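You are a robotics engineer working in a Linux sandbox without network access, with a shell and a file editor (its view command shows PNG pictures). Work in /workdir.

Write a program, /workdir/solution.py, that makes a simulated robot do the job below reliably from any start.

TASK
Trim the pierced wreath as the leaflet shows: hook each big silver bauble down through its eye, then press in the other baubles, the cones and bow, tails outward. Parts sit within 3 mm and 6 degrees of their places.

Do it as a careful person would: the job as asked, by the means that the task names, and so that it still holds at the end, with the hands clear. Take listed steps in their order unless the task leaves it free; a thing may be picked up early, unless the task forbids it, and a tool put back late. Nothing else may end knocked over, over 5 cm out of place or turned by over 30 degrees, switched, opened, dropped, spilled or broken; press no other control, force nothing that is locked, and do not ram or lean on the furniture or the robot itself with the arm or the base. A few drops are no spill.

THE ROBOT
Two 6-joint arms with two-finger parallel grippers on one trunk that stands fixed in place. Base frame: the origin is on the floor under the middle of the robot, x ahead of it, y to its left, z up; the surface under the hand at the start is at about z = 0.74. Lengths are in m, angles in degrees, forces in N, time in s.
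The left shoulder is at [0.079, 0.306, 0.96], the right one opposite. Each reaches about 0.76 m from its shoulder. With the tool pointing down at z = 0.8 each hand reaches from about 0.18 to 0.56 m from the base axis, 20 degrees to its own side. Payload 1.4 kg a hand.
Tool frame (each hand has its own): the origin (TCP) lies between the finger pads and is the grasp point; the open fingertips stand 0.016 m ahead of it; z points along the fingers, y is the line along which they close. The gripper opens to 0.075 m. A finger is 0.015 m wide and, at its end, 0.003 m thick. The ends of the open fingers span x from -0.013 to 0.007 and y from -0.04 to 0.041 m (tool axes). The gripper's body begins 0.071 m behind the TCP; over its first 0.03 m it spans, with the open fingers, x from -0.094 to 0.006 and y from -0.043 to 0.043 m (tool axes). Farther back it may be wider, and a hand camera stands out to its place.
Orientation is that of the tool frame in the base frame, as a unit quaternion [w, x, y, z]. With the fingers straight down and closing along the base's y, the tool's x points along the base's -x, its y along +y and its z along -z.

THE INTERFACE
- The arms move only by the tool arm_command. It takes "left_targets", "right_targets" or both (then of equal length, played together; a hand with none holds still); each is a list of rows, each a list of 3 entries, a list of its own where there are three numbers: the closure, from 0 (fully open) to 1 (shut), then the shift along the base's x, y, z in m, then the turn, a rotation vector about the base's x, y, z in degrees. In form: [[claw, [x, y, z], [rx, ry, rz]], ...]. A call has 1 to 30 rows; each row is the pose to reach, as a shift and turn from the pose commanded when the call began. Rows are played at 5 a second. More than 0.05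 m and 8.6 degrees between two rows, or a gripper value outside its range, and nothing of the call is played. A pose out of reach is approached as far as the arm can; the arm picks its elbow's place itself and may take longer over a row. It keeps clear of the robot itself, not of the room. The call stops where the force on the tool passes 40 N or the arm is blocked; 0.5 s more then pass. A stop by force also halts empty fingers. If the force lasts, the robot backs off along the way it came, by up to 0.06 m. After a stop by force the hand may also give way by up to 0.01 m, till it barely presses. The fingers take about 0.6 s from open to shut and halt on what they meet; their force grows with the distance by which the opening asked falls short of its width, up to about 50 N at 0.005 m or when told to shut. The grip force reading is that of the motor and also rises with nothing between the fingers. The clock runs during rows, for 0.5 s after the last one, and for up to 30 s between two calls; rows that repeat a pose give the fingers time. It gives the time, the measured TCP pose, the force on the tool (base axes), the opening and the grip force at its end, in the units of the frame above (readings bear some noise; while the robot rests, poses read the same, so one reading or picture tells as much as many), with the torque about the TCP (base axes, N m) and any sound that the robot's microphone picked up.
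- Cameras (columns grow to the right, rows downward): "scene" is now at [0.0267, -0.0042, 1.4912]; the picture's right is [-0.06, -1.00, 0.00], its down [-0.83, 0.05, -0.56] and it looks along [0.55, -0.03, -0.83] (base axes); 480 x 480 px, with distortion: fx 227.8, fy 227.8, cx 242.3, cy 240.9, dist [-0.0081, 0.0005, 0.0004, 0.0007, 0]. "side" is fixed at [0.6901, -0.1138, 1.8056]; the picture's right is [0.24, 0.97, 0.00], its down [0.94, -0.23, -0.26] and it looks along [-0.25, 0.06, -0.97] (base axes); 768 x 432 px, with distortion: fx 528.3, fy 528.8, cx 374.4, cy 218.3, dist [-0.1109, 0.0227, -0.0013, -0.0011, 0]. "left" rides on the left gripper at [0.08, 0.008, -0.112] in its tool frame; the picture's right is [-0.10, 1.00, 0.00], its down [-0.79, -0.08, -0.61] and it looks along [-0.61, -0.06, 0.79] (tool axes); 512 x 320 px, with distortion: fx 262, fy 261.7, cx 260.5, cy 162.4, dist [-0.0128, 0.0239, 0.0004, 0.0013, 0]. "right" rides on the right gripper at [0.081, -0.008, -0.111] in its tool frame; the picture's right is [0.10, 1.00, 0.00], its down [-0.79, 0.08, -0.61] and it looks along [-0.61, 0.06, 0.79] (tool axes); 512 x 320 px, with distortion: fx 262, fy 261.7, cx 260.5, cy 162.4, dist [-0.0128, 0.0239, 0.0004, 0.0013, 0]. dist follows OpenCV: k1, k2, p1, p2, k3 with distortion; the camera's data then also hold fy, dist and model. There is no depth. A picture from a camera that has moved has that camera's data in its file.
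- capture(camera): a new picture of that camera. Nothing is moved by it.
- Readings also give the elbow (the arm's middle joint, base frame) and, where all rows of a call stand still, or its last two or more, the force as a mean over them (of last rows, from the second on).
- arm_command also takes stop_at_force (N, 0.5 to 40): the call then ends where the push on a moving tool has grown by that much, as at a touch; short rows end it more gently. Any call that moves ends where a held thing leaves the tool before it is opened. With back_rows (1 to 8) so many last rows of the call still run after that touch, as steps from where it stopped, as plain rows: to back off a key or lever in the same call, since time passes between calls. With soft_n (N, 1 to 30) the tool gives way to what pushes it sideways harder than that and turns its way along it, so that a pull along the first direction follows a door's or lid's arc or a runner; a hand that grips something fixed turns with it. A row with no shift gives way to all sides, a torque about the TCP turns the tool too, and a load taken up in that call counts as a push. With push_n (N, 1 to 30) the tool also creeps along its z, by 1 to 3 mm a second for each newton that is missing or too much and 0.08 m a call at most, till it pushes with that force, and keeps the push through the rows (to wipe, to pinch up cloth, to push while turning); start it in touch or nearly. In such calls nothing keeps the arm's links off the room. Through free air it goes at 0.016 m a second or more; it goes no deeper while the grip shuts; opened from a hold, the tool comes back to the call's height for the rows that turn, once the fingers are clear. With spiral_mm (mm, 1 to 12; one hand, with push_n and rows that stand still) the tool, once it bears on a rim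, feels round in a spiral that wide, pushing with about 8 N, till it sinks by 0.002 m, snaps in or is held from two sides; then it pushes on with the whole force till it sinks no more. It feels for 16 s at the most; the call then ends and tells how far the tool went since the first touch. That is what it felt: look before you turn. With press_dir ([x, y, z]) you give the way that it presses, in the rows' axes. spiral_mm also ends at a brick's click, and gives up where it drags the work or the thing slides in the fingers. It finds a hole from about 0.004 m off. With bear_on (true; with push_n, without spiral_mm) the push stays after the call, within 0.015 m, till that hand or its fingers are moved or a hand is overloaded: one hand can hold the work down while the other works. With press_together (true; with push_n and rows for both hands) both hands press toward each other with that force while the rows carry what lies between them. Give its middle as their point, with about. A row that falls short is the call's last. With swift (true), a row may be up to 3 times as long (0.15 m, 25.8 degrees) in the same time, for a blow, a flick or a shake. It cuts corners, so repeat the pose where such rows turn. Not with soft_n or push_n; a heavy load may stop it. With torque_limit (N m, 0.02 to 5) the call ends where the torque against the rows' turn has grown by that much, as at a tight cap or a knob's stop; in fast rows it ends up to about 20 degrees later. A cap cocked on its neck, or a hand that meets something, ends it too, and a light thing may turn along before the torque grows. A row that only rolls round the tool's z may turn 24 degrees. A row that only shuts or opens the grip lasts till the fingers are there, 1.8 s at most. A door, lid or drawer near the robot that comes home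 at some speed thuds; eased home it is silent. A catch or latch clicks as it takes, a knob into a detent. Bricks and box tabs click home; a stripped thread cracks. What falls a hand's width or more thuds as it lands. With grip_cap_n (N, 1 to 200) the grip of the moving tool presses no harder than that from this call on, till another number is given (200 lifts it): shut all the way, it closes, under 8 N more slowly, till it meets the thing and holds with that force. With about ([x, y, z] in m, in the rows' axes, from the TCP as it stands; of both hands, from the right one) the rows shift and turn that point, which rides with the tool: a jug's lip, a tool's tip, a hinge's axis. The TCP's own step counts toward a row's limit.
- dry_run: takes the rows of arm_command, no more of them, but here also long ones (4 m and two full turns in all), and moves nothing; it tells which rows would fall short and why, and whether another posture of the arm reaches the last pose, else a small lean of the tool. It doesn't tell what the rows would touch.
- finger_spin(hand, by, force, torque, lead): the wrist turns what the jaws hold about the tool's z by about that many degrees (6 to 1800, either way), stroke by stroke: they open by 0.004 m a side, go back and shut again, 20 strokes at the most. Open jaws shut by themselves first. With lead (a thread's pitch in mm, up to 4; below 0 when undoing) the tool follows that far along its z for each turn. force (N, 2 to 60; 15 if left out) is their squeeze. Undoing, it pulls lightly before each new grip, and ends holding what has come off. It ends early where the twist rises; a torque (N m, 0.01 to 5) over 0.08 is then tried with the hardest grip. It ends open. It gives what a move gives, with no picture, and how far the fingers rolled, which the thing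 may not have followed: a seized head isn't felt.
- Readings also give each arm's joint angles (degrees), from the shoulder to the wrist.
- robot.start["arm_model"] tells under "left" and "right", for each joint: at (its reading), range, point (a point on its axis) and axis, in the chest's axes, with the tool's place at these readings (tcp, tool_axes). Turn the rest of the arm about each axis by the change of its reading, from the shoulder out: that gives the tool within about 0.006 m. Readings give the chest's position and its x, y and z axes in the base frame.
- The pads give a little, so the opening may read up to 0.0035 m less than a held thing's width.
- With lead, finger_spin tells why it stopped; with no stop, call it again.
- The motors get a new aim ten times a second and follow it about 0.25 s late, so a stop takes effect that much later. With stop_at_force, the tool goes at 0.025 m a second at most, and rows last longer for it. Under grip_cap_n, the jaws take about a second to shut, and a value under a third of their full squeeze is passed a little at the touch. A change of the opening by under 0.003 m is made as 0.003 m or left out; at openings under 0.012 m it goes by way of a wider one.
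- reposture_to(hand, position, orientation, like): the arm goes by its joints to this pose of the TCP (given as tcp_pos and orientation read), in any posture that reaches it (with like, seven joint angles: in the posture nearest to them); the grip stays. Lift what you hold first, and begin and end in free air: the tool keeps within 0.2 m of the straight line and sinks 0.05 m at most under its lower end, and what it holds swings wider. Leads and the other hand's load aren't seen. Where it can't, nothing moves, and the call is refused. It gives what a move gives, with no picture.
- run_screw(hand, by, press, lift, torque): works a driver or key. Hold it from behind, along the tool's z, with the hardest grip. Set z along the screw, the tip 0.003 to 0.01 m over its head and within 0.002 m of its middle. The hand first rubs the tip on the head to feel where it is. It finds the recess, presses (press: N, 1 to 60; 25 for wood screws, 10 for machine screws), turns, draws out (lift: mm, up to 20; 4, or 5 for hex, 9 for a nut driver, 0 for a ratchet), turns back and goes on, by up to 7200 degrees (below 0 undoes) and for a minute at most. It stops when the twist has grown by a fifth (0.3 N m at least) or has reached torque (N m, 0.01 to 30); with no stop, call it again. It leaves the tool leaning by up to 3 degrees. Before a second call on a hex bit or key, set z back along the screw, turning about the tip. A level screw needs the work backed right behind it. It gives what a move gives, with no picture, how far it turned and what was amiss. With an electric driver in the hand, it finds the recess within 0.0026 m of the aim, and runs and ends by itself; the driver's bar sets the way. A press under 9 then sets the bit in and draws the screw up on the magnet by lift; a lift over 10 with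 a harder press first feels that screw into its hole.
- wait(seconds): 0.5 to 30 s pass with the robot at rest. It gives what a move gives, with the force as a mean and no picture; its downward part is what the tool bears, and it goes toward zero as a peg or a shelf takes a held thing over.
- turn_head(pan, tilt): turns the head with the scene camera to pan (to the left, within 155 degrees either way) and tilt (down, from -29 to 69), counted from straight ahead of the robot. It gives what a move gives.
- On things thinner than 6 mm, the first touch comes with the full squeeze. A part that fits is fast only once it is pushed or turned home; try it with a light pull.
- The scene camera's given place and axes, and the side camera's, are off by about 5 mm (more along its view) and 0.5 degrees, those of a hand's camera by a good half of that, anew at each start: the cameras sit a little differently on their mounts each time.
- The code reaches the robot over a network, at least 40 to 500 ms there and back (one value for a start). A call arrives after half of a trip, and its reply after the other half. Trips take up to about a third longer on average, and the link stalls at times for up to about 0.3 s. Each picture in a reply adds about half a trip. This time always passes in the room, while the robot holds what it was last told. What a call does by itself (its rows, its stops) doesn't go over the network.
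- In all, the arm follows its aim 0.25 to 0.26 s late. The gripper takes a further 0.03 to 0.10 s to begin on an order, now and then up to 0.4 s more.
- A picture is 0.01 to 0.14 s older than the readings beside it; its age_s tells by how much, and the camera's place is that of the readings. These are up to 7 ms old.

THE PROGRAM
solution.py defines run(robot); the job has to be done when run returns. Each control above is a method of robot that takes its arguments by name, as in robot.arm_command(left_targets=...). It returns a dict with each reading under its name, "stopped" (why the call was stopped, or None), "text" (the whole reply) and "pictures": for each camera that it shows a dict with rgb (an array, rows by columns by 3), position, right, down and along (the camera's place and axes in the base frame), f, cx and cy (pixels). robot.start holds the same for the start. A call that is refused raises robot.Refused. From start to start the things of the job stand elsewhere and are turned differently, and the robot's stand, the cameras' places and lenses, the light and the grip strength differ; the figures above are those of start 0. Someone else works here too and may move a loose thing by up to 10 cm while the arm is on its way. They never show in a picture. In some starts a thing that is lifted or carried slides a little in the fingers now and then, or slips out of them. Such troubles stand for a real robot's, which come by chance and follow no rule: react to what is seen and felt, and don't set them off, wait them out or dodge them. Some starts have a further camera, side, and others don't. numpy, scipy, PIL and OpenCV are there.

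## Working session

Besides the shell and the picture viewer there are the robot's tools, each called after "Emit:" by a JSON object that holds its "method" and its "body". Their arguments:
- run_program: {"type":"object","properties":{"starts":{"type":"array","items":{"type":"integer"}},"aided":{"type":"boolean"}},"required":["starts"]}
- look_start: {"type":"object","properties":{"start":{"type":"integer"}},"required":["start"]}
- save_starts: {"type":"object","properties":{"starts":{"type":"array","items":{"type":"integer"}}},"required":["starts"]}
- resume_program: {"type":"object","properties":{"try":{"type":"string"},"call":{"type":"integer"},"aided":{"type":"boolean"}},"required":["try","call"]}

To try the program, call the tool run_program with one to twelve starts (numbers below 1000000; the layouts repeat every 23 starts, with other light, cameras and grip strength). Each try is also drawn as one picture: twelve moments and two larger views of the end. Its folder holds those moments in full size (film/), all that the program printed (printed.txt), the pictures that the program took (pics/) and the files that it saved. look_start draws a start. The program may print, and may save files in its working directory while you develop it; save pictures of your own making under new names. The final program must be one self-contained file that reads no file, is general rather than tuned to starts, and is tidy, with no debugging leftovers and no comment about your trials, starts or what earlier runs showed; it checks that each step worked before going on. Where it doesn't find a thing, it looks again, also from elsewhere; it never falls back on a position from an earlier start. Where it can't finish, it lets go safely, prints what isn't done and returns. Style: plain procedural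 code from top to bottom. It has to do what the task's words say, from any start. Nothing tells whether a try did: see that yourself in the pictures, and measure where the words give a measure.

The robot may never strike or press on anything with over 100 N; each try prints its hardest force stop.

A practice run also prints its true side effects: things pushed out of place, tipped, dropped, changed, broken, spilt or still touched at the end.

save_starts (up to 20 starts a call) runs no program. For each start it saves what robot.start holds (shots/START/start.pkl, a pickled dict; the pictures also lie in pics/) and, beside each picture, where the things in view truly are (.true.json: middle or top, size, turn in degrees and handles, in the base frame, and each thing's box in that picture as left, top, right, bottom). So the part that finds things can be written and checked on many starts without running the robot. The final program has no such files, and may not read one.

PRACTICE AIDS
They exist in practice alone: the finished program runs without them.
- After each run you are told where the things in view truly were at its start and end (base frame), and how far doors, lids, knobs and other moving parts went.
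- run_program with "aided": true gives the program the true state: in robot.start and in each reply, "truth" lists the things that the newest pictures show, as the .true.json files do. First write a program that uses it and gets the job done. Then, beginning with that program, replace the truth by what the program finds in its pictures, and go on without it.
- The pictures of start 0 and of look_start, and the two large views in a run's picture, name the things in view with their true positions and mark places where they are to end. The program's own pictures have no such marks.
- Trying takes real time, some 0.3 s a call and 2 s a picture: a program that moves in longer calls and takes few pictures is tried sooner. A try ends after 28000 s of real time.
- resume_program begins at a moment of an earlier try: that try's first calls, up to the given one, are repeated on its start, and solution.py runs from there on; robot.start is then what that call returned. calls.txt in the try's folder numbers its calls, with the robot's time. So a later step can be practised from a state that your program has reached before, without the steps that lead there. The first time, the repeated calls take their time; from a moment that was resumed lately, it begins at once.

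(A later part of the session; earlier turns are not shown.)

```bash
cd /workdir && ls src && wc -l src/*.py && cat src/i_carry.py
```

```text
a_base.py
b_wreath.py
c_room.py
d_shapes.py
e_fit.py
f_find.py
g_hands.py
h_plan.py
i_carry.py
j_job.py
   518 src/a_base.py
   456 src/b_wreath.py
   106 src/c_room.py
   101 src/d_shapes.py
   295 src/e_fit.py
   207 src/f_find.py
   135 src/g_hands.py
   666 src/h_plan.py
   578 src/i_carry.py
   263 src/j_job.py
  3325 total


# ---------------------------------------------------------------- taking and putting

FIRM_GRIP, LEG_GRIP, LIGHT_GRIP = 35, 12, 8
GIVE = {"hook": 2 * MM}
TURNS_IN_HAND = (0, 9, -9, 18, -18, 30, -30, 44, -44)


def approach(part, leg, gap):
    """Bring the open hand over a part and see from there just where it is; gives the correction to the wreath's frame."""
    arm, goal = leg.arm, part.pose @ leg.grip
    hover = joints_for(arm, shifted(goal, APPROACH * way_out(goal)))
    make_way(arm, hover)
    set_fingers(arm, gap)
    travel(arm, hover)
    check_boards([view := look(arm)])
    correction = register(view) if is_on_wreath(part.pose) else np.eye(4)
    fit = fit_part(part, [view], part.pose, spring([1.2 * MM, 1.2 * MM, 0.4 * MM], 0.7 * DEG), (6, 4, 3, 2))
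    print("  before the grip", difference(fit.pose, part.pose) * np.repeat([1e3, 1 / DEG], 3), fit.met, fit.expected)  #D
    if fit.met.sum() < 0.35 * fit.expected.sum() and not part.snapped:
        raise Trouble(f"the {part.kind} part has moved")
    part.pose = settled(part.shape, fit.pose)
    return correction


def touch_down(arm, goal):
    """Lower the fingertips onto what lies under the pose goal; if they slide or stay high, do it again."""
    aimed = goal
    for attempts_left in (2, 1, 0):
        near = on_arc(arm, aimed, PINCH, 2.5 * MM)
        glide(arm, near)
        steer(arm, near, PINCH, MM, 2 * MM)
        sink(arm, aimed, PINCH)
        bear(arm, -3 * UP, PINCH)
        if miss_at(arm, goal, PINCH)[2] < -1.5 * MM:
            bear(arm, -5 * UP, PINCH)
        relax(arm)
        miss = miss_at(arm, goal, PINCH)[:3]
        if miss[2] < -(4 + 2 * attempts_left) * MM:
            raise Trouble(f"the {arm.name} hand does not get down")
        if norm(miss[:2]) < 2 * MM and miss[2] > -2.5 * MM or not attempts_left:
            return
        print("  slid", miss * 1e3)  #D
        glide(arm, shifted(tool_of(arm), 4 * MM * UP))
        aimed = shifted(aimed, miss * [0.5, 0.5, 0])


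def reach_in(arm, goal, way, low):
    """Bring the hand into a pose from the given way; where that is low, down till the fingertips touch."""
    ready = short_of(arm, goal, PINCH, 0.022 * way)
    glide(arm, ready, PINCH, 0.008)
    steer(arm, ready, PINCH, 1.5 * MM, 5 * MM)
    if low:
        touch_down(arm, goal)
    else:
        glide(arm, goal)
        steer(arm, goal, PINCH, MM, 2 * MM)
    dev_show(arm, "at grip %s" % (miss_at(arm, goal, PINCH) * np.repeat([1e3, 1 / DEG], 3)))  #D


def is_low(part, leg):
    """Whether the fingertips come down on what the part lies on."""
    return placed(part.pose @ leg.grip, hand_spheres(leg.width))[:, 2].min() - support(part.pose[None, :3, 3])[0][0] < 2 * MM


def is_askew(leg):
    return norm(difference(leg.grip, leg.squared)[3:]) > 3 * DEG


def back_off(arm, width, way):
    """Open the fingers a little beyond a width and draw them back along a way."""
    relax(arm)
    set_fingers(arm, max(arm.gap + 0.002, width) + 2 * RELEASE)
    start = tool_of(arm)
    glide(arm, short_of(arm, start, PINCH, 0.022 * way))
    glide(arm, shifted(start, APPROACH * way), PINCH, 0.008)


def close_on(part, leg, T, way, low):
    """Bring the fingers around a part at the pose T and shut them on it."""
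    arm = leg.arm
    try:
        reach_in(arm, T @ leg.grip, way, low)
        off = difference(inverse(tool_of(arm)) @ T, inverse(leg.grip))
        set_fingers(arm, 0, grip_cap_n=LIGHT_GRIP if is_askew(leg) else LEG_GRIP if by_legs(part, leg.width) else FIRM_GRIP)
        dev_show(arm, "closed on %.1f" % (leg.width * 1e3))  #D
        if not leg.width - GIVE.get(part.kind, 0.005) < arm.gap < leg.width + 0.003 + 0.002 * is_askew(leg):
            raise Trouble(f"the {part.kind} part was not gripped as planned")
    except Trouble:
        back_off(arm, leg.width + PLAY, way)
        raise
    part.holder, part.width, part.gap = arm, leg.width, arm.gap
    part.in_hand = nudged(inverse(leg.grip), off * [1, 0, not low, 0, 1, 0])


def take(part, leg):
    """Grip a part as planned; gives the correction from the arm's frame to the wreath's."""
    correction = approach(part, leg, leg.width + 2 * PLAY)
    T = inverse(correction) @ part.pose
    close_on(part, leg, T, way_out(T @ leg.grip), is_low(part, leg))
    return correction


def rake(part, stroke):
    """Push or draw a lying part with the fingertips to where it is easier to grip."""
    arm, correction = stroke.arm, approach(part, stroke, stroke.width)
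    start, low = inverse(correction) @ part.pose @ stroke.grip, is_low(part, stroke)
    try:
        reach_in(arm, start, way_out(start), low)
        part.pose, part.strokes = stroke.rests[0], part.strokes + 1
        for shift in np.linspace(0, stroke.shift, int(norm(stroke.shift) / 0.025) + 2)[1:]:
            glide(arm, shifted(start, shift - low * MM * UP), PINCH, 0.004)
        dev_show(arm, "raked %s" % (miss_at(arm, shifted(start, stroke.shift), PINCH)[:3] * 1e3))  #D
    finally:
        end = tool_of(arm)
        glide(arm, shifted(end, 0.01 * way_up(end) - 0.002 * unit(stroke.shift)))
        glide(arm, shifted(end, APPROACH * way_up(end)), PINCH, 0.008)


def has_slipped(part):
    """Whether the fingers have closed further on a held part: it may then hang in them any way, or be gone."""
    return abs(part.holder.gap - part.gap) > 0.001 + 0.05 * part.gap


def check_grip(part):
    if has_slipped(part):
        raise Trouble(f"the {part.kind} part has slipped in the fingers")


def set_upright(part):
    """Right a gripped part that leans in a hole: if it were pulled so, it would jam and take the hole along."""
    arm = part.holder
    pivot = carry(part.in_hand, part.shape.marks[:1] + 0.01 * UP)[0]
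    lean = np.cross((tool_of(arm) @ part.in_hand)[:3, 2], UP)
    if norm(lean) > 1.5 * DEG:
        goal = nudged(tool_of(arm) @ pose(pivot), np.r_[MM * UP, lean]) @ pose(-pivot)
        glide(arm, goal, pivot)
        steer(arm, goal, pivot, MM, 3 * MM)


def is_inserted(part):
    """Whether the stem or leg of a held part is in a hole of the wreath."""
    return part.kind != "silver" and depth_of(part, tool_of(part.holder) @ part.in_hand) > 3 * MM


def draw_out(part):
    """Draw a held part straight up from the wreath; if that comes along, put it back and let go."""
    arm, inserted = part.holder, is_inserted(part)
    start, tip = tool_of(arm), carry(part.in_hand, part.shape.marks[:1])[0]
    glide(arm, shifted(start, (depth_of(part, start @ part.in_hand) + 0.01) * UP), tip, 0.003)
    if inserted:
        world.wreath_sure = False
        try:
            register(view := look(arm))
        except WreathLost:
            if not lies_flat(view):
                glide(arm, start, tip)
                let_go(part)
            raise


def lift(part, leg):
    """Lift a gripped part; if it slips, put it back."""
    arm, standing = part.holder, part.kind != "silver" and part.pose[2, 2] > np.cos(15 * DEG)
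    start, tip = tool_of(arm), carry(part.in_hand, part.shape.marks[:1])[0] if standing else PINCH
    if standing:
        set_upright(part)
    upright = tool_of(arm)
    if is_inserted(part):
        draw_out(part)
    try:
        glide(arm, shifted(upright, 0.04 * way_up(upright)), tip, 0.004 if standing else 0.007)
        if is_askew(leg):
            set_fingers(arm, 0, grip_cap_n=FIRM_GRIP)
            part.gap, part.in_hand = max(arm.gap, part.width - 0.002), inverse(leg.squared)
        check_grip(part)
    except Trouble:
        glide(arm, shifted(start, 0.002 * UP), tip)
        let_go(part)
        raise
    part.presses, part.snapped = 0, False


def watch(part, marks, across, views):
    """A picture of some marks on or near a held part from the other hand, best along the direction across and from
    another side than in the earlier views."""
    holder, arm, middle = part.holder, other_arm(part.holder), marks[len(marks) // 2 - 1]
    q, cameras = standpoints(arm, middle, 0.14, 0.42, 72 * DEG)
    eyes, earlier = cameras[:, :3, 3], unit(np.array([view.pose[:3, 3] for view in views]) - middle)
    hand = [carry(tool_of(holder), piece) for piece in gripper_pieces(holder.gap) + BODY_PIECES]
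    shown = clear_of(hand, eyes[:, None], marks) * (0.5 + 0.5 * plain_behind(eyes, marks))
    covers = np.vstack([placed(tool_of(holder) @ part.in_hand, part.shape.spheres), *part_spheres()])
    shown *= np.array([in_sight(mark, eyes, covers[covers[:, 3] > 0.01]) for mark in marks]).T
    sights = unit(eyes - middle)
    merit = 5 * np.abs(sights @ across) + 4 * np.minimum(norm(sights[:, None] - earlier).min(1), 0.5) - norm(eyes - middle) / 0.07
    return look_from_best(arm, q, merit + 10 * shown.mean(1))


def watch_tip(part, fit):
    """A picture of a held part's stem, leg or eye from the other hand, across the way in which its fit is doubtful."""
    marks = carry(tool_of(part.holder) @ part.in_hand, np.linspace(part.shape.marks[0], part.shape.root, 6))
    doubtful = np.r_[np.linalg.eigh(tip_doubt(part, fit))[1][:, 1], 0]
    return watch(part, marks, np.cross(doubtful, unit(marks[0] - marks[-1])) if part.kind != "silver" else UP, part.views)


def fit_in_hand(part, views, tool, angles):
    """The best fit of a held part, which may have slid in the fingers or turned about the line between them."""
    R, free = np.kron(np.eye(2), tool[:3, :3]), 8 * DEG if part.kind in ("red", "gold") or part.width < 0.005 else 2 * DEG
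    stiffness = R @ spring([1.5 * MM, 0.4 * MM * views[0].slack, 1.5 * MM], [free, 5 * DEG, free]) @ R.T
    fits, merits = [], []
    for angle in angles:
        turned = pose(PINCH) @ turn(1, angle * DEG) @ pose(-PINCH)
        fits.append(fit := fit_part(part, views, tool @ turned @ part.in_hand, stiffness))
        merits.append(merit_of(part.shape, fit) - abs(angle) / 4)
        if is_certain(part, fit) and angle == 0:
            break
    return fits[np.argmax(merits)]


def tip_doubt(part, fit):
    """The covariance of where a fit has the part's tip, as seen from above."""
    lever = np.c_[np.eye(3), np.cross(np.eye(3), fit.pose[:3, :3] @ part.shape.marks[0]).T][:2]
    return lever @ fit.covariance @ lever.T


def is_certain(part, fit):
    """Whether a fit has clearly met the part's stem, leg or eye, from sides enough to tell where its tip is."""
    return proof_of(part.shape, fit) > 9 and np.linalg.eigvalsh(tip_doubt(part, fit))[1] < (1.1 * MM) ** 2


def accept_in_hand(part, fit, tool):
    """Go by a fit of a held part from now on; if that is poor, the part counts as slipped."""
    if share_met(fit) < 0.3:
        part.gap = OPENING
        raise Trouble(f"the {part.kind} part is not seen in the fingers")
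    part.in_hand = inverse(tool) @ fit.pose


def measure_in_hand(part):
    """See from both hands how a part sits in the fingers; gives the correction from the arm's frame to the wreath's."""
    arm = part.holder
    part.views = [look(arm)]
    correction = register(part.views[0])
    tool = correction @ tool_of(arm)
    fit = fit_in_hand(part, part.views, tool, [0])
    for _ in range(3):
        try:
            part.views.append(view := watch_tip(part, fit))
        except Trouble as trouble:
            print(trouble)
            continue
        register(view)
        fit = fit_in_hand(part, part.views, tool, TURNS_IN_HAND)
        print("  in hand", difference(inverse(tool) @ fit.pose, part.in_hand) * np.repeat([1e3, 1 / DEG], 3), fit.met, fit.expected, "proof %.0f" % proof_of(part.shape, fit), "doubt", np.linalg.eigvalsh(tip_doubt(part, fit)) ** .5 * 1e3, dev_truth(part))  #D
        if is_certain(part, fit):
            break
    dev_mark("hand", part, fit.pose, tool)  #D
    if not world.wreath_sure and not any(view.registered for view in part.views):
        raise WreathLost("the wreath is not made out")
    accept_in_hand(part, fit, tool)
    return correction


def depth_of(part, rest):
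    """How far a part at rest reaches into the wreath."""
    spheres = placed(rest, part.shape.spheres)
    return max(WREATH_TOP - (spheres[:, 2] - spheres[:, 3]).min(), 0) * is_on_wreath(rest)


def spun_to_suit(part, rest):
    """A resting pose of a round part, spun about its axis so that the hand turns least."""
    if part.kind in ROUND:
        R = rest[:3, :3].T @ (tool_of(part.holder) @ part.in_hand)[:3, :3]
        return rest @ turn(2, np.arctan2(R[1, 0] - R[0, 1], R[0, 0] + R[1, 1]))
    return rest


def eye_offset(T, place):
    """How far the eye of a bauble at the pose T lies aside from the hole of the hook that belongs to a place."""
    return (carry(T, EYE_MIDDLE) - carry(goals(place)[0], EYE_MIDDLE))[0] * [1, 1, 0]


def find_eye(hook, place, views):
    """See where the eye of the bauble in a place lies under a held hook, with more pictures while it is in doubt.
    Tells whether the bauble is there at all."""
    bauble, home = part_at(place), goals(place)[0]
    marks = carry(home, np.linspace(bauble.shape.marks[0], bauble.shape.root, 6))
    for looks_left in (3, 2, 1, 0):
        fits = [fit_part(bauble, [view for view in views if view.registered], home @ turn(2, angle * DEG),
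                         spring(MM, np.array([3, 3, 2.5]) * DEG), (4, 3, 2, 2)) for angle in (-13, -5, 0, 5, 13)]
        proofs, eyes = np.array([proof_of(bauble.shape, fit) for fit in fits]), [eye_offset(fit.pose, place) for fit in fits]
        best, proof = fits[proofs.argmax()], proofs.max()
        lead = proof - proofs[norm(eyes - eyes[proofs.argmax()]) > 4 * MM].max(initial=-20)
        print("  eye", eyes[proofs.argmax()] * 1e3, best.met, best.expected, "proof %.0f lead %.0f" % (proof, lead), dev_truth(bauble))  #D
        if proof > 8 and lead > 15 or not looks_left:
            break
        try:
            views = views + [watch(hook, marks, UP, views)]
            register(views[-1])
        except Trouble as trouble:
            print(trouble)
    if proof > 4 and lead > 10:
        bauble.pose = best.pose
    make_way(hook.holder, hook.holder.q, 0.045)
    return best.met[0] > 0.4 * best.expected[0] - 10 and proof > -12


def thread(hook, place, mouth, tip):
    """Bring the tip of a held hook straight down through the eye of the bauble in a place, and on over the hole."""
    arm, bauble = hook.holder, part_at(place)
    if not (find_eye(hook, place, hook.views) and norm(eye_offset(bauble.pose, place)) < 0.01) and bauble.doubts < 2:
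        bauble.doubts, bauble.place = bauble.doubts + 1, None
        set_down(hook)
        raise Trouble("the silver bauble's eye is not over the hole")
    through = shifted(mouth, 0.85 * eye_offset(bauble.pose, place) + 3.5 * MM * UP)
    ready = short_of(arm, through, tip, 0.011 * UP)
    glide(arm, ready, tip)
    steer(arm, ready, tip, 0.8 * MM, 4 * MM)
    dev_show(arm, "ready %s" % (miss_at(arm, ready, tip) * np.repeat([1e3, 1 / DEG], 3)))  #D
    for _ in range(2):
        if miss_at(arm, through, tip)[2] < -2 * MM:
            glide(arm, through, tip)
            dev_show(arm, "through %s" % (miss_at(arm, through, tip) * np.repeat([1e3, 1 / DEG], 3)))  #D
    steer(arm, on_arc(arm, mouth, tip, 3.5 * MM), tip, MM, 5 * MM)
    bauble.pose = goals(place)[0]


def is_threaded(hook, place):
    """Whether the leg of a held hook, with its tip in the hole, is inside the eye of the bauble in a place."""
    with suppress(WreathLost):
        register(view := look(hook.holder))
    find_eye(hook, place, [view])
    return norm(eye_offset(part_at(place).pose, place)) < 5.4 * MM


def lower(part, rest, place, correction):
    """Bring a held part down to its rest on the way to a place; tells whether it went in."""
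    arm, depth = part.holder, depth_of(part, rest)
    goal = inverse(correction) @ rest @ inverse(part.in_hand)
    tip = carry(part.in_hand, part.shape.marks[:1] * (part.kind != "silver"))[0]
    loose = part.kind == "silver" or not depth
    mouth, hooking = goal if loose else shifted(goal, (depth - MM) * UP), part.kind == "hook" and not loose
    if joint_room(joints_for(arm, shifted(goal, np.multiply.outer([-0.003, depth + 0.012], UP)))).min() < 0:
        raise Trouble(f"the {arm.name} arm does not reach down")
    if hooking:
        thread(part, place - 3, mouth, tip)
    else:
        above = on_arc(arm, mouth, tip, 4.5 * MM)
        ready = short_of(arm, above, tip, 0.008 * UP)
        glide(arm, ready, tip)
        steer(arm, ready, tip, 1.5 * MM, 4 * MM)
        glide(arm, above, tip)
        steer(arm, above, tip)
    dev_show(arm, "above %s" % (miss_at(arm, on_arc(arm, mouth, tip, 4.5 * MM), tip) * np.repeat([1e3, 1 / DEG], 3)))  #D
    stays = sink(arm, shifted(mouth, -3 * MM * UP * (not loose)), tip)
    dev_show(arm, "sunk %s stays %.1f" % (miss_at(arm, mouth, tip) * np.repeat([1e3, 1 / DEG], 3), stays * 1e3))  #D
    if hooking and not is_threaded(part, place - 3):
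        return False
    if loose:
        bear(arm, -3 * UP * (depth > 0), tip)
        dev_show(arm, "bears %s" % (miss_at(arm, goal, tip) * np.repeat([1e3, 1 / DEG], 3)))  #D
        return -miss_at(arm, goal, tip)[2] < 3 * MM
    entered = stays < 1.5 * MM
    for force in (2, 4, 7):
        if stays < 1.5 * MM:
            glide(arm, shifted(tool_of(arm), miss_at(arm, goal, tip)[2] * UP), tip, 0.003)
        bear(arm, -force * UP, tip)
        dev_show(arm, "bears %.1f %s" % (force, miss_at(arm, goal, tip) * np.repeat([1e3, 1 / DEG], 3)))  #D
        stays = -miss_at(arm, mouth, tip)[2] + 3 * MM
        if norm(miss_at(arm, goal, tip)[:2]) > (6 + 6 * entered) * MM:
            return False
        if -miss_at(arm, goal, tip)[2] < 0.45 * depth:
            return True
    return False


def press(part, arm, point):
    """Push down harder and harder till something snaps home. An aim far beyond the tool would stop the arm as blocked,
    so the pushes are short and no harder than its posture allows."""
    levers = leverage(arm, arm.q, point)[:3]
    start, most = tool_of(arm), 0.2 / norm(levers @ (levers[2] / STIFFNESS))
    part.presses += 1
    for force in (8, 14, 20, 26, 32):
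        if "snap" not in world.heard and not part.snapped and norm(miss_at(arm, start, point)[:2]) < 5 * MM:
            bear(arm, -4 * UP, point, -min(force, most) * UP)
            dev_show(arm, "press %d" % min(force, most))  #D
    relax(arm)


def has_snapped(part, place):
    """Whether a part was heard to snap home; it then counts as placed, unless it is to be turned a certain way."""
    part.snapped |= "snap" in world.heard
    if part.snapped and part.kind in ROUND:
        part.place = place
    return part.snapped


def let_go(part):
    arm = part.holder
    part.pose, part.holder = tool_of(arm) @ part.in_hand, None
    back_off(arm, part.width, way_out(tool_of(arm)))


def hand_over(part, taker):
    """Pass a held part to the other hand, which takes it as planned."""
    giver, arm, width = part.holder, taker.arm, part.width
    meeting = plan_meeting(part, taker)
    make_way(giver, meeting)
    travel(giver, meeting)
    check_grip(part)
    tool = tool_of(giver)
    set_fingers(arm, taker.width + 2 * PASS_PLAY)
    travel(arm, joints_for(arm, tool @ part.in_hand @ taker.grip @ pose(-STANDOFF * UP)))
    part.views = [look(giver), view := look(arm)]
    view.slack = 3
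    if by_legs(part, width):
        view.free = np.maximum(view.free, blot(view, [carry(tool @ part.in_hand, part.shape.solids[0])], 16))
    fit = fit_in_hand(part, part.views, tool, TURNS_IN_HAND)
    print("  to pass", difference(inverse(tool) @ fit.pose, part.in_hand) * np.repeat([1e3, 1 / DEG], 3), fit.met, fit.expected, "proof %.0f" % proof_of(part.shape, fit), dev_truth(part))  #D
    dev_mark("pass", part, fit.pose, tool)  #D
    accept_in_hand(part, fit, tool)
    if room_between((part.in_hand @ taker.grip)[None], np.array([width]), np.array([taker.width]))[0] < MM:
        raise Trouble(f"the {part.kind} part has moved in the fingers")
    view.slack = 0.3
    T = fit_part(part, [view], fit.pose, spring(1.5 * MM, 0.3 * DEG), (6, 4, 3, 2)).pose
    close_on(part, taker, T, -(T @ taker.grip)[:3, 2], False)
    back_off(giver, width, -tool[:3, 2])


def put(part, leg, place):
    """Carry a held part to its next rest on the way to a place, and leave it there."""
    arm = part.holder
    for _ in range(4):
        if leg.taker:
            return hand_over(part, leg.taker)
        depth = depth_of(part, leg.rest)
        hover = joints_for(arm, shifted(leg.rest, (depth + 0.016) * UP) @ inverse(part.in_hand))
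        make_way(arm, hover)
        travel(arm, hover)
        check_grip(part)
        if not depth:
            check_boards([look(arm)])
        correction = measure_in_hand(part) if depth else np.eye(4)
        leg.rest = spun_to_suit(part, leg.rest)
        if norm(difference(inverse(correction) @ leg.rest, tool_of(arm) @ part.in_hand)[3:]) < 5 * DEG:
            break
        leg = plan(part, goals(place)) or leg
    else:
        raise Trouble(f"the {part.kind} part keeps turning in the fingers")
    make_way(arm, arm.q, 0.045)
    world.heard = ""
    if not lower(part, shifted(leg.rest, leg.lift * UP), place, correction):
        relax(arm)
        draw_out(part)
        raise Trouble(f"the {part.kind} part does not go in")
    if leg.home and not leg.lift and part.kind != "silver":
        press(part, arm, carry(part.in_hand, part.shape.marks[:1])[0])
    home = leg.home and has_snapped(part, place)
    print("  left at", difference(correction @ tool_of(arm) @ part.in_hand, leg.rest) * np.repeat([1e3, 1 / DEG], 3))  #D
    let_go(part)
    part.pose, part.failures = shifted(leg.rest, leg.lift * UP * (leg.home and not home)), 0


def turn_home(part, place, correction):
    """Turn a gripped part that already stands in its place till it is as it should be, and press it home."""
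    arm, pivot = part.holder, carry(part.in_hand, part.shape.marks[:1] * [1, 1, 0.5] * (part.kind != "silver"))[0]
    rest = nearest_goal(part, place)
    goal = inverse(correction) @ rest @ inverse(part.in_hand)
    level = shifted(goal, (MM - miss_at(arm, goal, pivot)[2]) * UP)
    world.heard = ""
    glide(arm, level, pivot)
    steer(arm, level, pivot, MM, 3 * MM)
    dev_show(arm, "turned %s" % (miss_at(arm, goal, pivot) * np.repeat([1e3, 1 / DEG], 3)))  #D
    bear(arm, -3 * UP, pivot)
    if part.kind == "silver":
        part.presses += 1
    else:
        press(part, arm, pivot)
        has_snapped(part, place)
    let_go(part)
    part.pose = rest


def set_down(part):
    """Leave a held part on a free spot of the table, however it is held; a ball inside the ring, where it cannot roll off."""
    if is_inserted(part):
        return let_go(part)
    arm, count = part.holder, 2000
    T = np.concatenate([turn(2, any_angles(count)) @ tool_of(arm), downward(count, 40 * DEG)])
    inside = np.arange(2 * count) % 4 < 1
    T[:, :2, 3] = world.wreath[:2, 3] + random.uniform([-0.2, -0.4], [0.15, 0.3], (2 * count, 2)) * (1 - 0.9 * inside[:, None])
    spheres = placed(T, np.vstack([hand_spheres(arm.gap + 0.008), load_spheres(arm)]))
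    drop = (spheres[..., 2] - spheres[..., 3]).min(1) - TABLE - 0.003
    T[:, 2, 3], spheres[..., 2] = T[:, 2, 3] - drop, spheres[..., 2] - drop[:, None]
    centres = (T @ part.in_hand)[:, :3, 3]
    heights, within = support(centres)
    q, hover = joints_for(arm, T), joints_for(arm, shifted(T, APPROACH * UP))
    room = np.min([room_of(spheres, part, 0.02), within / 3, link_room(arm, q, part)], 0) - (heights > TABLE)
    effort = strain(q) + strain(hover) + joint_distance(arm.q, np.nan_to_num(q)) / 4 - inside * (part.shape.radius > 0)
    best = np.argmax(np.minimum(room, 0.02) - 10 * np.maximum(0.004 - room, 0) - 0.5 * centres[:, 2] - effort / 100)
    make_way(arm, hover[best])
    travel(arm, hover[best])
    glide(arm, T[best])
    let_go(part)
    part.pose[2, 3] = min(part.pose[2, 3], TABLE + part.shape.core + 0.005)


def poke(part, place):
    """Press a part that stands in its place home with the fingertips."""
    rest = nearest_goal(part, place)
    leg = plan_poke(part, rest)
    arm, correction = leg.arm, approach(part, leg, leg.width)
    T = inverse(correction) @ part.pose
    point = carry(inverse(leg.grip), np.array([POKES[part.kind][0]]) * MM)[0]
    goal = pose(carry(T @ leg.grip, point[None])[0], (rest @ leg.grip)[:3, :3]) @ pose(-point)
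    near = on_arc(arm, goal, point, 3.5 * MM)
    ready = short_of(arm, near, point, 0.012 * UP)
    glide(arm, ready, point, 0.008)
    steer(arm, ready, point, 1.5 * MM, 4 * MM)
    glide(arm, near, point)
    steer(arm, near, point, MM, 2 * MM)
    world.heard = ""
    dev_show(arm, "poke from %s" % (miss_at(arm, goal, point) * np.repeat([1e3, 1 / DEG], 3)))  #D
    sink(arm, goal, point)
    if (height := part.pose[2, 3] - rest[2, 3]) > 4 * MM:
        glide(arm, shifted(goal, (2 * MM - height) * UP), point, 0.003)
    bear(arm, -3 * UP, point)
    press(part, arm, point)
    if has_snapped(part, place):
        part.pose = rest
    glide(arm, shifted(tool_of(arm), 0.015 * UP))
    glide(arm, shifted(goal, APPROACH * UP), PINCH, 0.008)


def fit_swung(part, place, views, angles):
    """Find a seated hook, which can only have swung about its long leg, near one of some angles; tells whether it shows."""
    part.pose, fits = nearest_goal(part, place), []
    for T in swung(part, np.array(angles)):
        twist = np.r_[9 * MM * T[:3, 1], UP] * 10 * DEG
        fits.append(fit_part(part, views, T, np.linalg.inv(np.linalg.inv(spring(0.4 * MM, DEG)) + np.outer(twist, twist))))
    fit = max(fits, key=partial(merit_of, part.shape))
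    print("  swung", difference(fit.pose, goals(place)[0]) * np.repeat([1e3, 1 / DEG], 3), fit.met, fit.expected, "sd %.1f" % (fit.covariance[5, 5] ** .5 / DEG), dev_truth(part))  #D
    shows = fit.met.sum() > max(7, 0.45 * fit.expected.sum())
    part.pose = fit.pose if shows else part.pose
    return shows


def swing(part, place):
    """Swing a seated hook round with a fingertip, in steps that end as the pictures tell."""
    part.pose = nearest_goal(part, place)
    stroke = plan_swing(part, angle := swing_left(part, place))
    arm, sense, frame = stroke.arm, np.sign(angle), inverse(approach(part, stroke, abs(stroke.gap)))
    part.pose = nearest_goal(part, place)
    goal, late = frame @ part.pose @ stroke.grip, 0

    def meeting():
        tools, chances = beside_bead(part.pose, sense, angle - swing_left(part, place), stroke.style, stroke.gap)
        if chances[0] < 0.2:
            raise Trouble("the fingertip has lost the hook")
        return frame @ tools[0]

    try:
        reach_in(arm, goal, way_out(goal) if stroke.gap else way_up(goal), False)
        for _ in range(20):
            left = sense * (swing_left(part, place) - angle + stroke.angle)
            if left < 2.5 * DEG or late > 4 * MM or abs(miss_at(arm, goal, PINCH)[2]) > 4 * MM:
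                break
            part.pose = swung(part, step := sense * min(0.6 * left, 15 * DEG))
            glide(arm, goal := shifted(meeting(), late * sense * part.pose[:3, 1]), PINCH, 0.003)
            steer(arm, goal, PINCH, 0.7 * MM + 1.5 * MM * min(left, 1), 2 * MM)
            register(view := look(arm))
            if fit_swung(part, place, [view], [0, -1.2 * step]):
                late = max(-sense * miss_at(arm, meeting(), PINCH)[:3] @ part.pose[:3, 1], -2 * MM)
            dev_show(arm, "late %.1f %s" % (late * 1e3, miss_at(arm, goal, PINCH) * np.repeat([1e3, 1 / DEG], 3)))  #D
    finally:
        glide(arm, shifted(tool_of(arm), -4 * MM * sense * part.pose[:3, 1]))
        glide(arm, shifted(tool_of(arm), APPROACH * (way_out(goal) if stroke.gap else way_up(goal))), PINCH, 0.008)
```

```bash
cd /workdir && cat src/j_job.py
```

```text
# ---------------------------------------------------------------- the job

TIME_LIMIT = 9000


def set_up():
    """Calibrate the arms and find everything on the table."""
    start_arms()
    for attempts_left in range(3, -1, -1):
        try:
            for arm in world.arms.values():
                park(arm)
            find_leaflet(overview := glance_at_wreath())
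            find_surroundings(overview)
            calibrate()
            break
        except Trouble as trouble:
            print(trouble)
            if not attempts_left:
                raise
    search_table(world.arms.values())


def stands_in(part, place):
    """Whether a part stands in the hole of a place, at whatever depth."""
    mouth = carry(world.wreath, polar(HOLE_CIRCLE, PLACES[place][1] * DEG)[None])
    if part.kind == "silver":
        return norm(part.pose[:3, 3] - goals(place)[0, :3, 3]) < 4 * MM
    along = carry(inverse(part.pose), mouth)[0] - part.shape.marks[0]
    return part.pose[2, 2] > np.cos(42 * DEG) and norm(along[:2]) < 4 * MM and along[2] > MM


def off_seat(part, place):
    """How far a part is from its place sideways and in height, whichever way it is turned."""
    local = carry(inverse(world.wreath), part.pose[None, :3, 3])[0] - polar(HOLE_CIRCLE, PLACES[place][1] * DEG)
    return np.abs([norm(local[:2]), local[2]] - np.array(SEATS[part.kind])[::2] * MM)


def is_fast(part, place):
    """Whether a part has been pressed or hooked into a place, so that the wreath would come along with it."""
    fixed = part.presses or part.snapped
    if part.kind == "silver":
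        fixed = any(hook.kind == "hook" and is_fast(hook, place + 3) for hook in world.parts)
    return bool(fixed) and off_seat(part, place).max() < 4 * MM


def is_seated(part, place):
    """Whether a part was heard to snap into a place, or shows as deep in it after much pressing."""
    return is_fast(part, place) and (part.snapped or part.presses > 2 and off_seat(part, place)[1] < 1.5 * MM)


def is_home(part, place):
    off = difference(part.pose, goals(place)[0])
    if part.kind == "silver":
        return norm(off[:3]) < 3 * MM and norm(off[3:]) < (4.5 + part.presses / 2 if is_fast(part, place) else 4 + (world.steps[place] > 5)) * DEG
    return is_seated(part, place) and (part.kind in ROUND or abs(off[5]) < 3.8 * DEG)


def is_lying(part):
    """Whether a part lies loose, not in a hole."""
    spheres = placed(part.pose, part.shape.spheres)
    return (spheres[:, 2] - spheres[:, 3]).min() > support(part.pose[None, :3, 3])[0][0] - 3 * MM


def free_parts(place):
    """The parts that may go to a place: of its kind and not in another place of that kind."""
    kind = PLACES[place][0]
    others = [other for other, (host, _) in enumerate(PLACES) if host == kind != "silver" and other != place]
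    return [part for part in world.parts if part.kind == kind and part.place is None
            and (part.holder or not any(stands_in(part, other) for other in others))]


def choose_part(place):
    """The part to go on with for a place: the one in hand, else the nearest that has not given trouble."""
    kind, goal = PLACES[place][0], goals(place)[0]
    if missing(kind) and not any(part.holder or part.failures < 5 for part in free_parts(place)):
        world.steps[place] += 3
        search_table(world.arms.values())
    if not free_parts(place):
        raise Trouble(f"no {kind} part is to be found")
    return min(free_parts(place), key=lambda part: (part.holder is None, not stands_in(part, place), part.failures // 5,
                                                    part is not world.current, norm(part.pose[:3, 3] - goal[:3, 3])))


def find_way(part, ends):
    """The next leg toward one of the poses ends, or None; the grips are drawn by chance, so a second search may find one."""
    return plan(part, ends) or plan(part, ends)


def go_on_with_held(part, place):
    if leg := not has_slipped(part) and not is_inserted(part) and find_way(part, goals(place)):
        put(part, leg, place)
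    else:
        set_down(part)


def drive_home(part, place):
    """Press on a part that stands in its place, swing it round, or grip it there to turn and press it."""
    rest = nearest_goal(part, place)
    off = difference(part.pose, rest)
    if part.kind == "hook" and is_seated(part, place):
        return swing(part, place)
    if part.kind == "silver" and norm(eye_offset(part.pose, place)) > 6 * MM:
        world.steps[place] += 5
        raise Trouble("the hook stands beside the eye")
    if part.kind != "silver" and abs(off[5]) < 3.5 * DEG and norm(off[3:]) < 15 * DEG and (part.failures + part.presses) % 3 < 2:
        return poke(part, place)
    leg = find_way(part, rest[None])
    if not leg or not leg.home:
        raise Trouble(f"there is no room to grip the {part.kind} part in its place")
    turn_home(part, place, take(part, leg))


def advance(place):
    """Take the next step toward filling a place."""
    part = world.current = choose_part(place)
    if part.holder:
        return go_on_with_held(part, place)
    known, stood = part.pose, stands_in(part, place)
    if not examine(part) or not is_new(part):
        if stood and part.doubts < 2:
            part.pose, part.doubts = known, part.doubts + 1
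            raise WreathLost(f"the {part.kind} part does not show in its place")
        forget(part)
        if stood:
            search_table(world.arms.values())
        adopt_parts(part.views, 2)
        raise Trouble(f"the {part.kind} part is not where it was")
    if part.kind == "hook" and is_seated(part, place):
        fit_swung(part, place, part.views, [0])
    off = difference(part.pose, nearest_goal(part, place))
    print("  off", off * np.repeat([1e3, 1 / DEG], 3), stands_in(part, place), is_fast(part, place))  #D
    dev_mark("seen", part, part.pose)  #D
    if is_home(part, place):
        part.place = place
        return
    if not any(part is free for free in free_parts(place)):
        return
    started = part.kind != "silver" and stands_in(part, place) and part.presses < 4 and norm(off[3:]) < 45 * DEG
    if started or is_fast(part, place):
        return drive_home(part, place)
    check_boards(part.views)
    check_neighbours(part)
    stroke = is_lying(part) and stands_up(part) and plan_stroke(part)
    leg = None if stroke else find_way(part, goals(place))
    if is_lying(part) and not stroke and (leg is None or part.failures > 2 + 2 * part.strokes):
        stroke = plan_stroke(part)
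    if stroke:
        return rake(part, stroke)
    if leg is None:
        raise Trouble(f"there is no way to bring the {part.kind} part to its place")
    take(part, leg)
    lift(part, leg)
    put(part, leg, place)


def is_due(place):
    """Whether a place is still to be filled, and can be: a hook needs its bauble."""
    return not part_at(place) and (PLACES[place][0] != "hook" or part_at(place - 3) is not None)


def fill(place, patience):
    """Work on a place till its part is home or so many steps have been spent on it."""
    while is_due(place) and world.steps[place] < patience and world.clock < TIME_LIMIT:
        print("STEP place", place, "n", world.robot.n, "t %.0f" % world.robot.clock)  #D
        world.steps[place] += 1
        try:
            try:
                advance(place)
                world.wreath_sure = world.boards_sure = False
            except WreathLost as trouble:
                print(trouble)
                find_wreath_again()
        except (Trouble, ValueError) as trouble:
            print(trouble)
            print(__import__("traceback").format_exc() * isinstance(trouble, ValueError), end="")  #D
            if world.current:
                world.current.failures += 1
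        dev_checkpoint()  #D
    free_hands()
    for part in world.parts:
        part.views = []


def free_hands():
    """Set down whatever is held, or let it go where it is if there is no way to a free spot."""
    for part in world.parts:
        for way in (set_down, set_down, set_down, let_go):
            try:
                if part.holder:
                    way(part)
            except Trouble as trouble:
                print(trouble)


def inspect():
    """Look over the wreath; a part that does not show as it should has to be looked at closely."""
    views = []
    for arm in [*world.arms.values()] * 2:
        views.append(look_at_wreath(arm, 0.24, 0.34))
        register(views[-1])
    for part in world.parts:
        if part.place is not None:
            home = nearest_goal(part, part.place) if part.kind in ROUND else goals(part.place)[0]
            fit = fit_part(part, views, home, spring(1.5 * MM, 3 * DEG), (4, 3, 2, 2))
            off = difference(fit.pose, home)
            print("  inspect", part.place, part.kind, off * np.repeat([1e3, 1 / DEG], 3), fit.met, fit.expected)  #D
            if fit.met.sum() < 0.35 * fit.expected.sum() or norm(off[:3]) > 3 * MM or norm(off[3:]) > 5 * DEG:
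                part.place = None


def trim(count, patiences=(16, 36)):
    """Fill the first so many places in their order, and go over those again that are left."""
    for patience in patiences:
        for place in range(count):
            fill(place, patience)


def recheck_big_baubles(patience):
    """The big baubles may have rolled in their seats since they were set."""
    for place in range(3):
        if part_at(place):
            part_at(place).place = None
            fill(place, world.steps[place] + patience)


def do_job():
    trim(3)
    trim(6)
    recheck_big_baubles(8)
    trim(len(PLACES))
    try:
        inspect()
    except WreathLost:
        find_wreath_again()
        inspect()
    trim(len(PLACES), [42])
    recheck_big_baubles(6)


def run(robot):
    world.robot = robot
    try:
        set_up()
        do_job()
    except Trouble as trouble:
        print(trouble)
    finish()


def finish():
    """Get the hands clear and tell what is left undone."""
    free_hands()
    for arm in world.arms.values():
        try:
            park(arm)
        except Trouble as trouble:
            print(trouble)
    for place, (kind, angle) in enumerate(PLACES):
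        if not part_at(place):
            print(f"Not done: the {kind} part at {angle:.0f} degrees on the wreath.")
```

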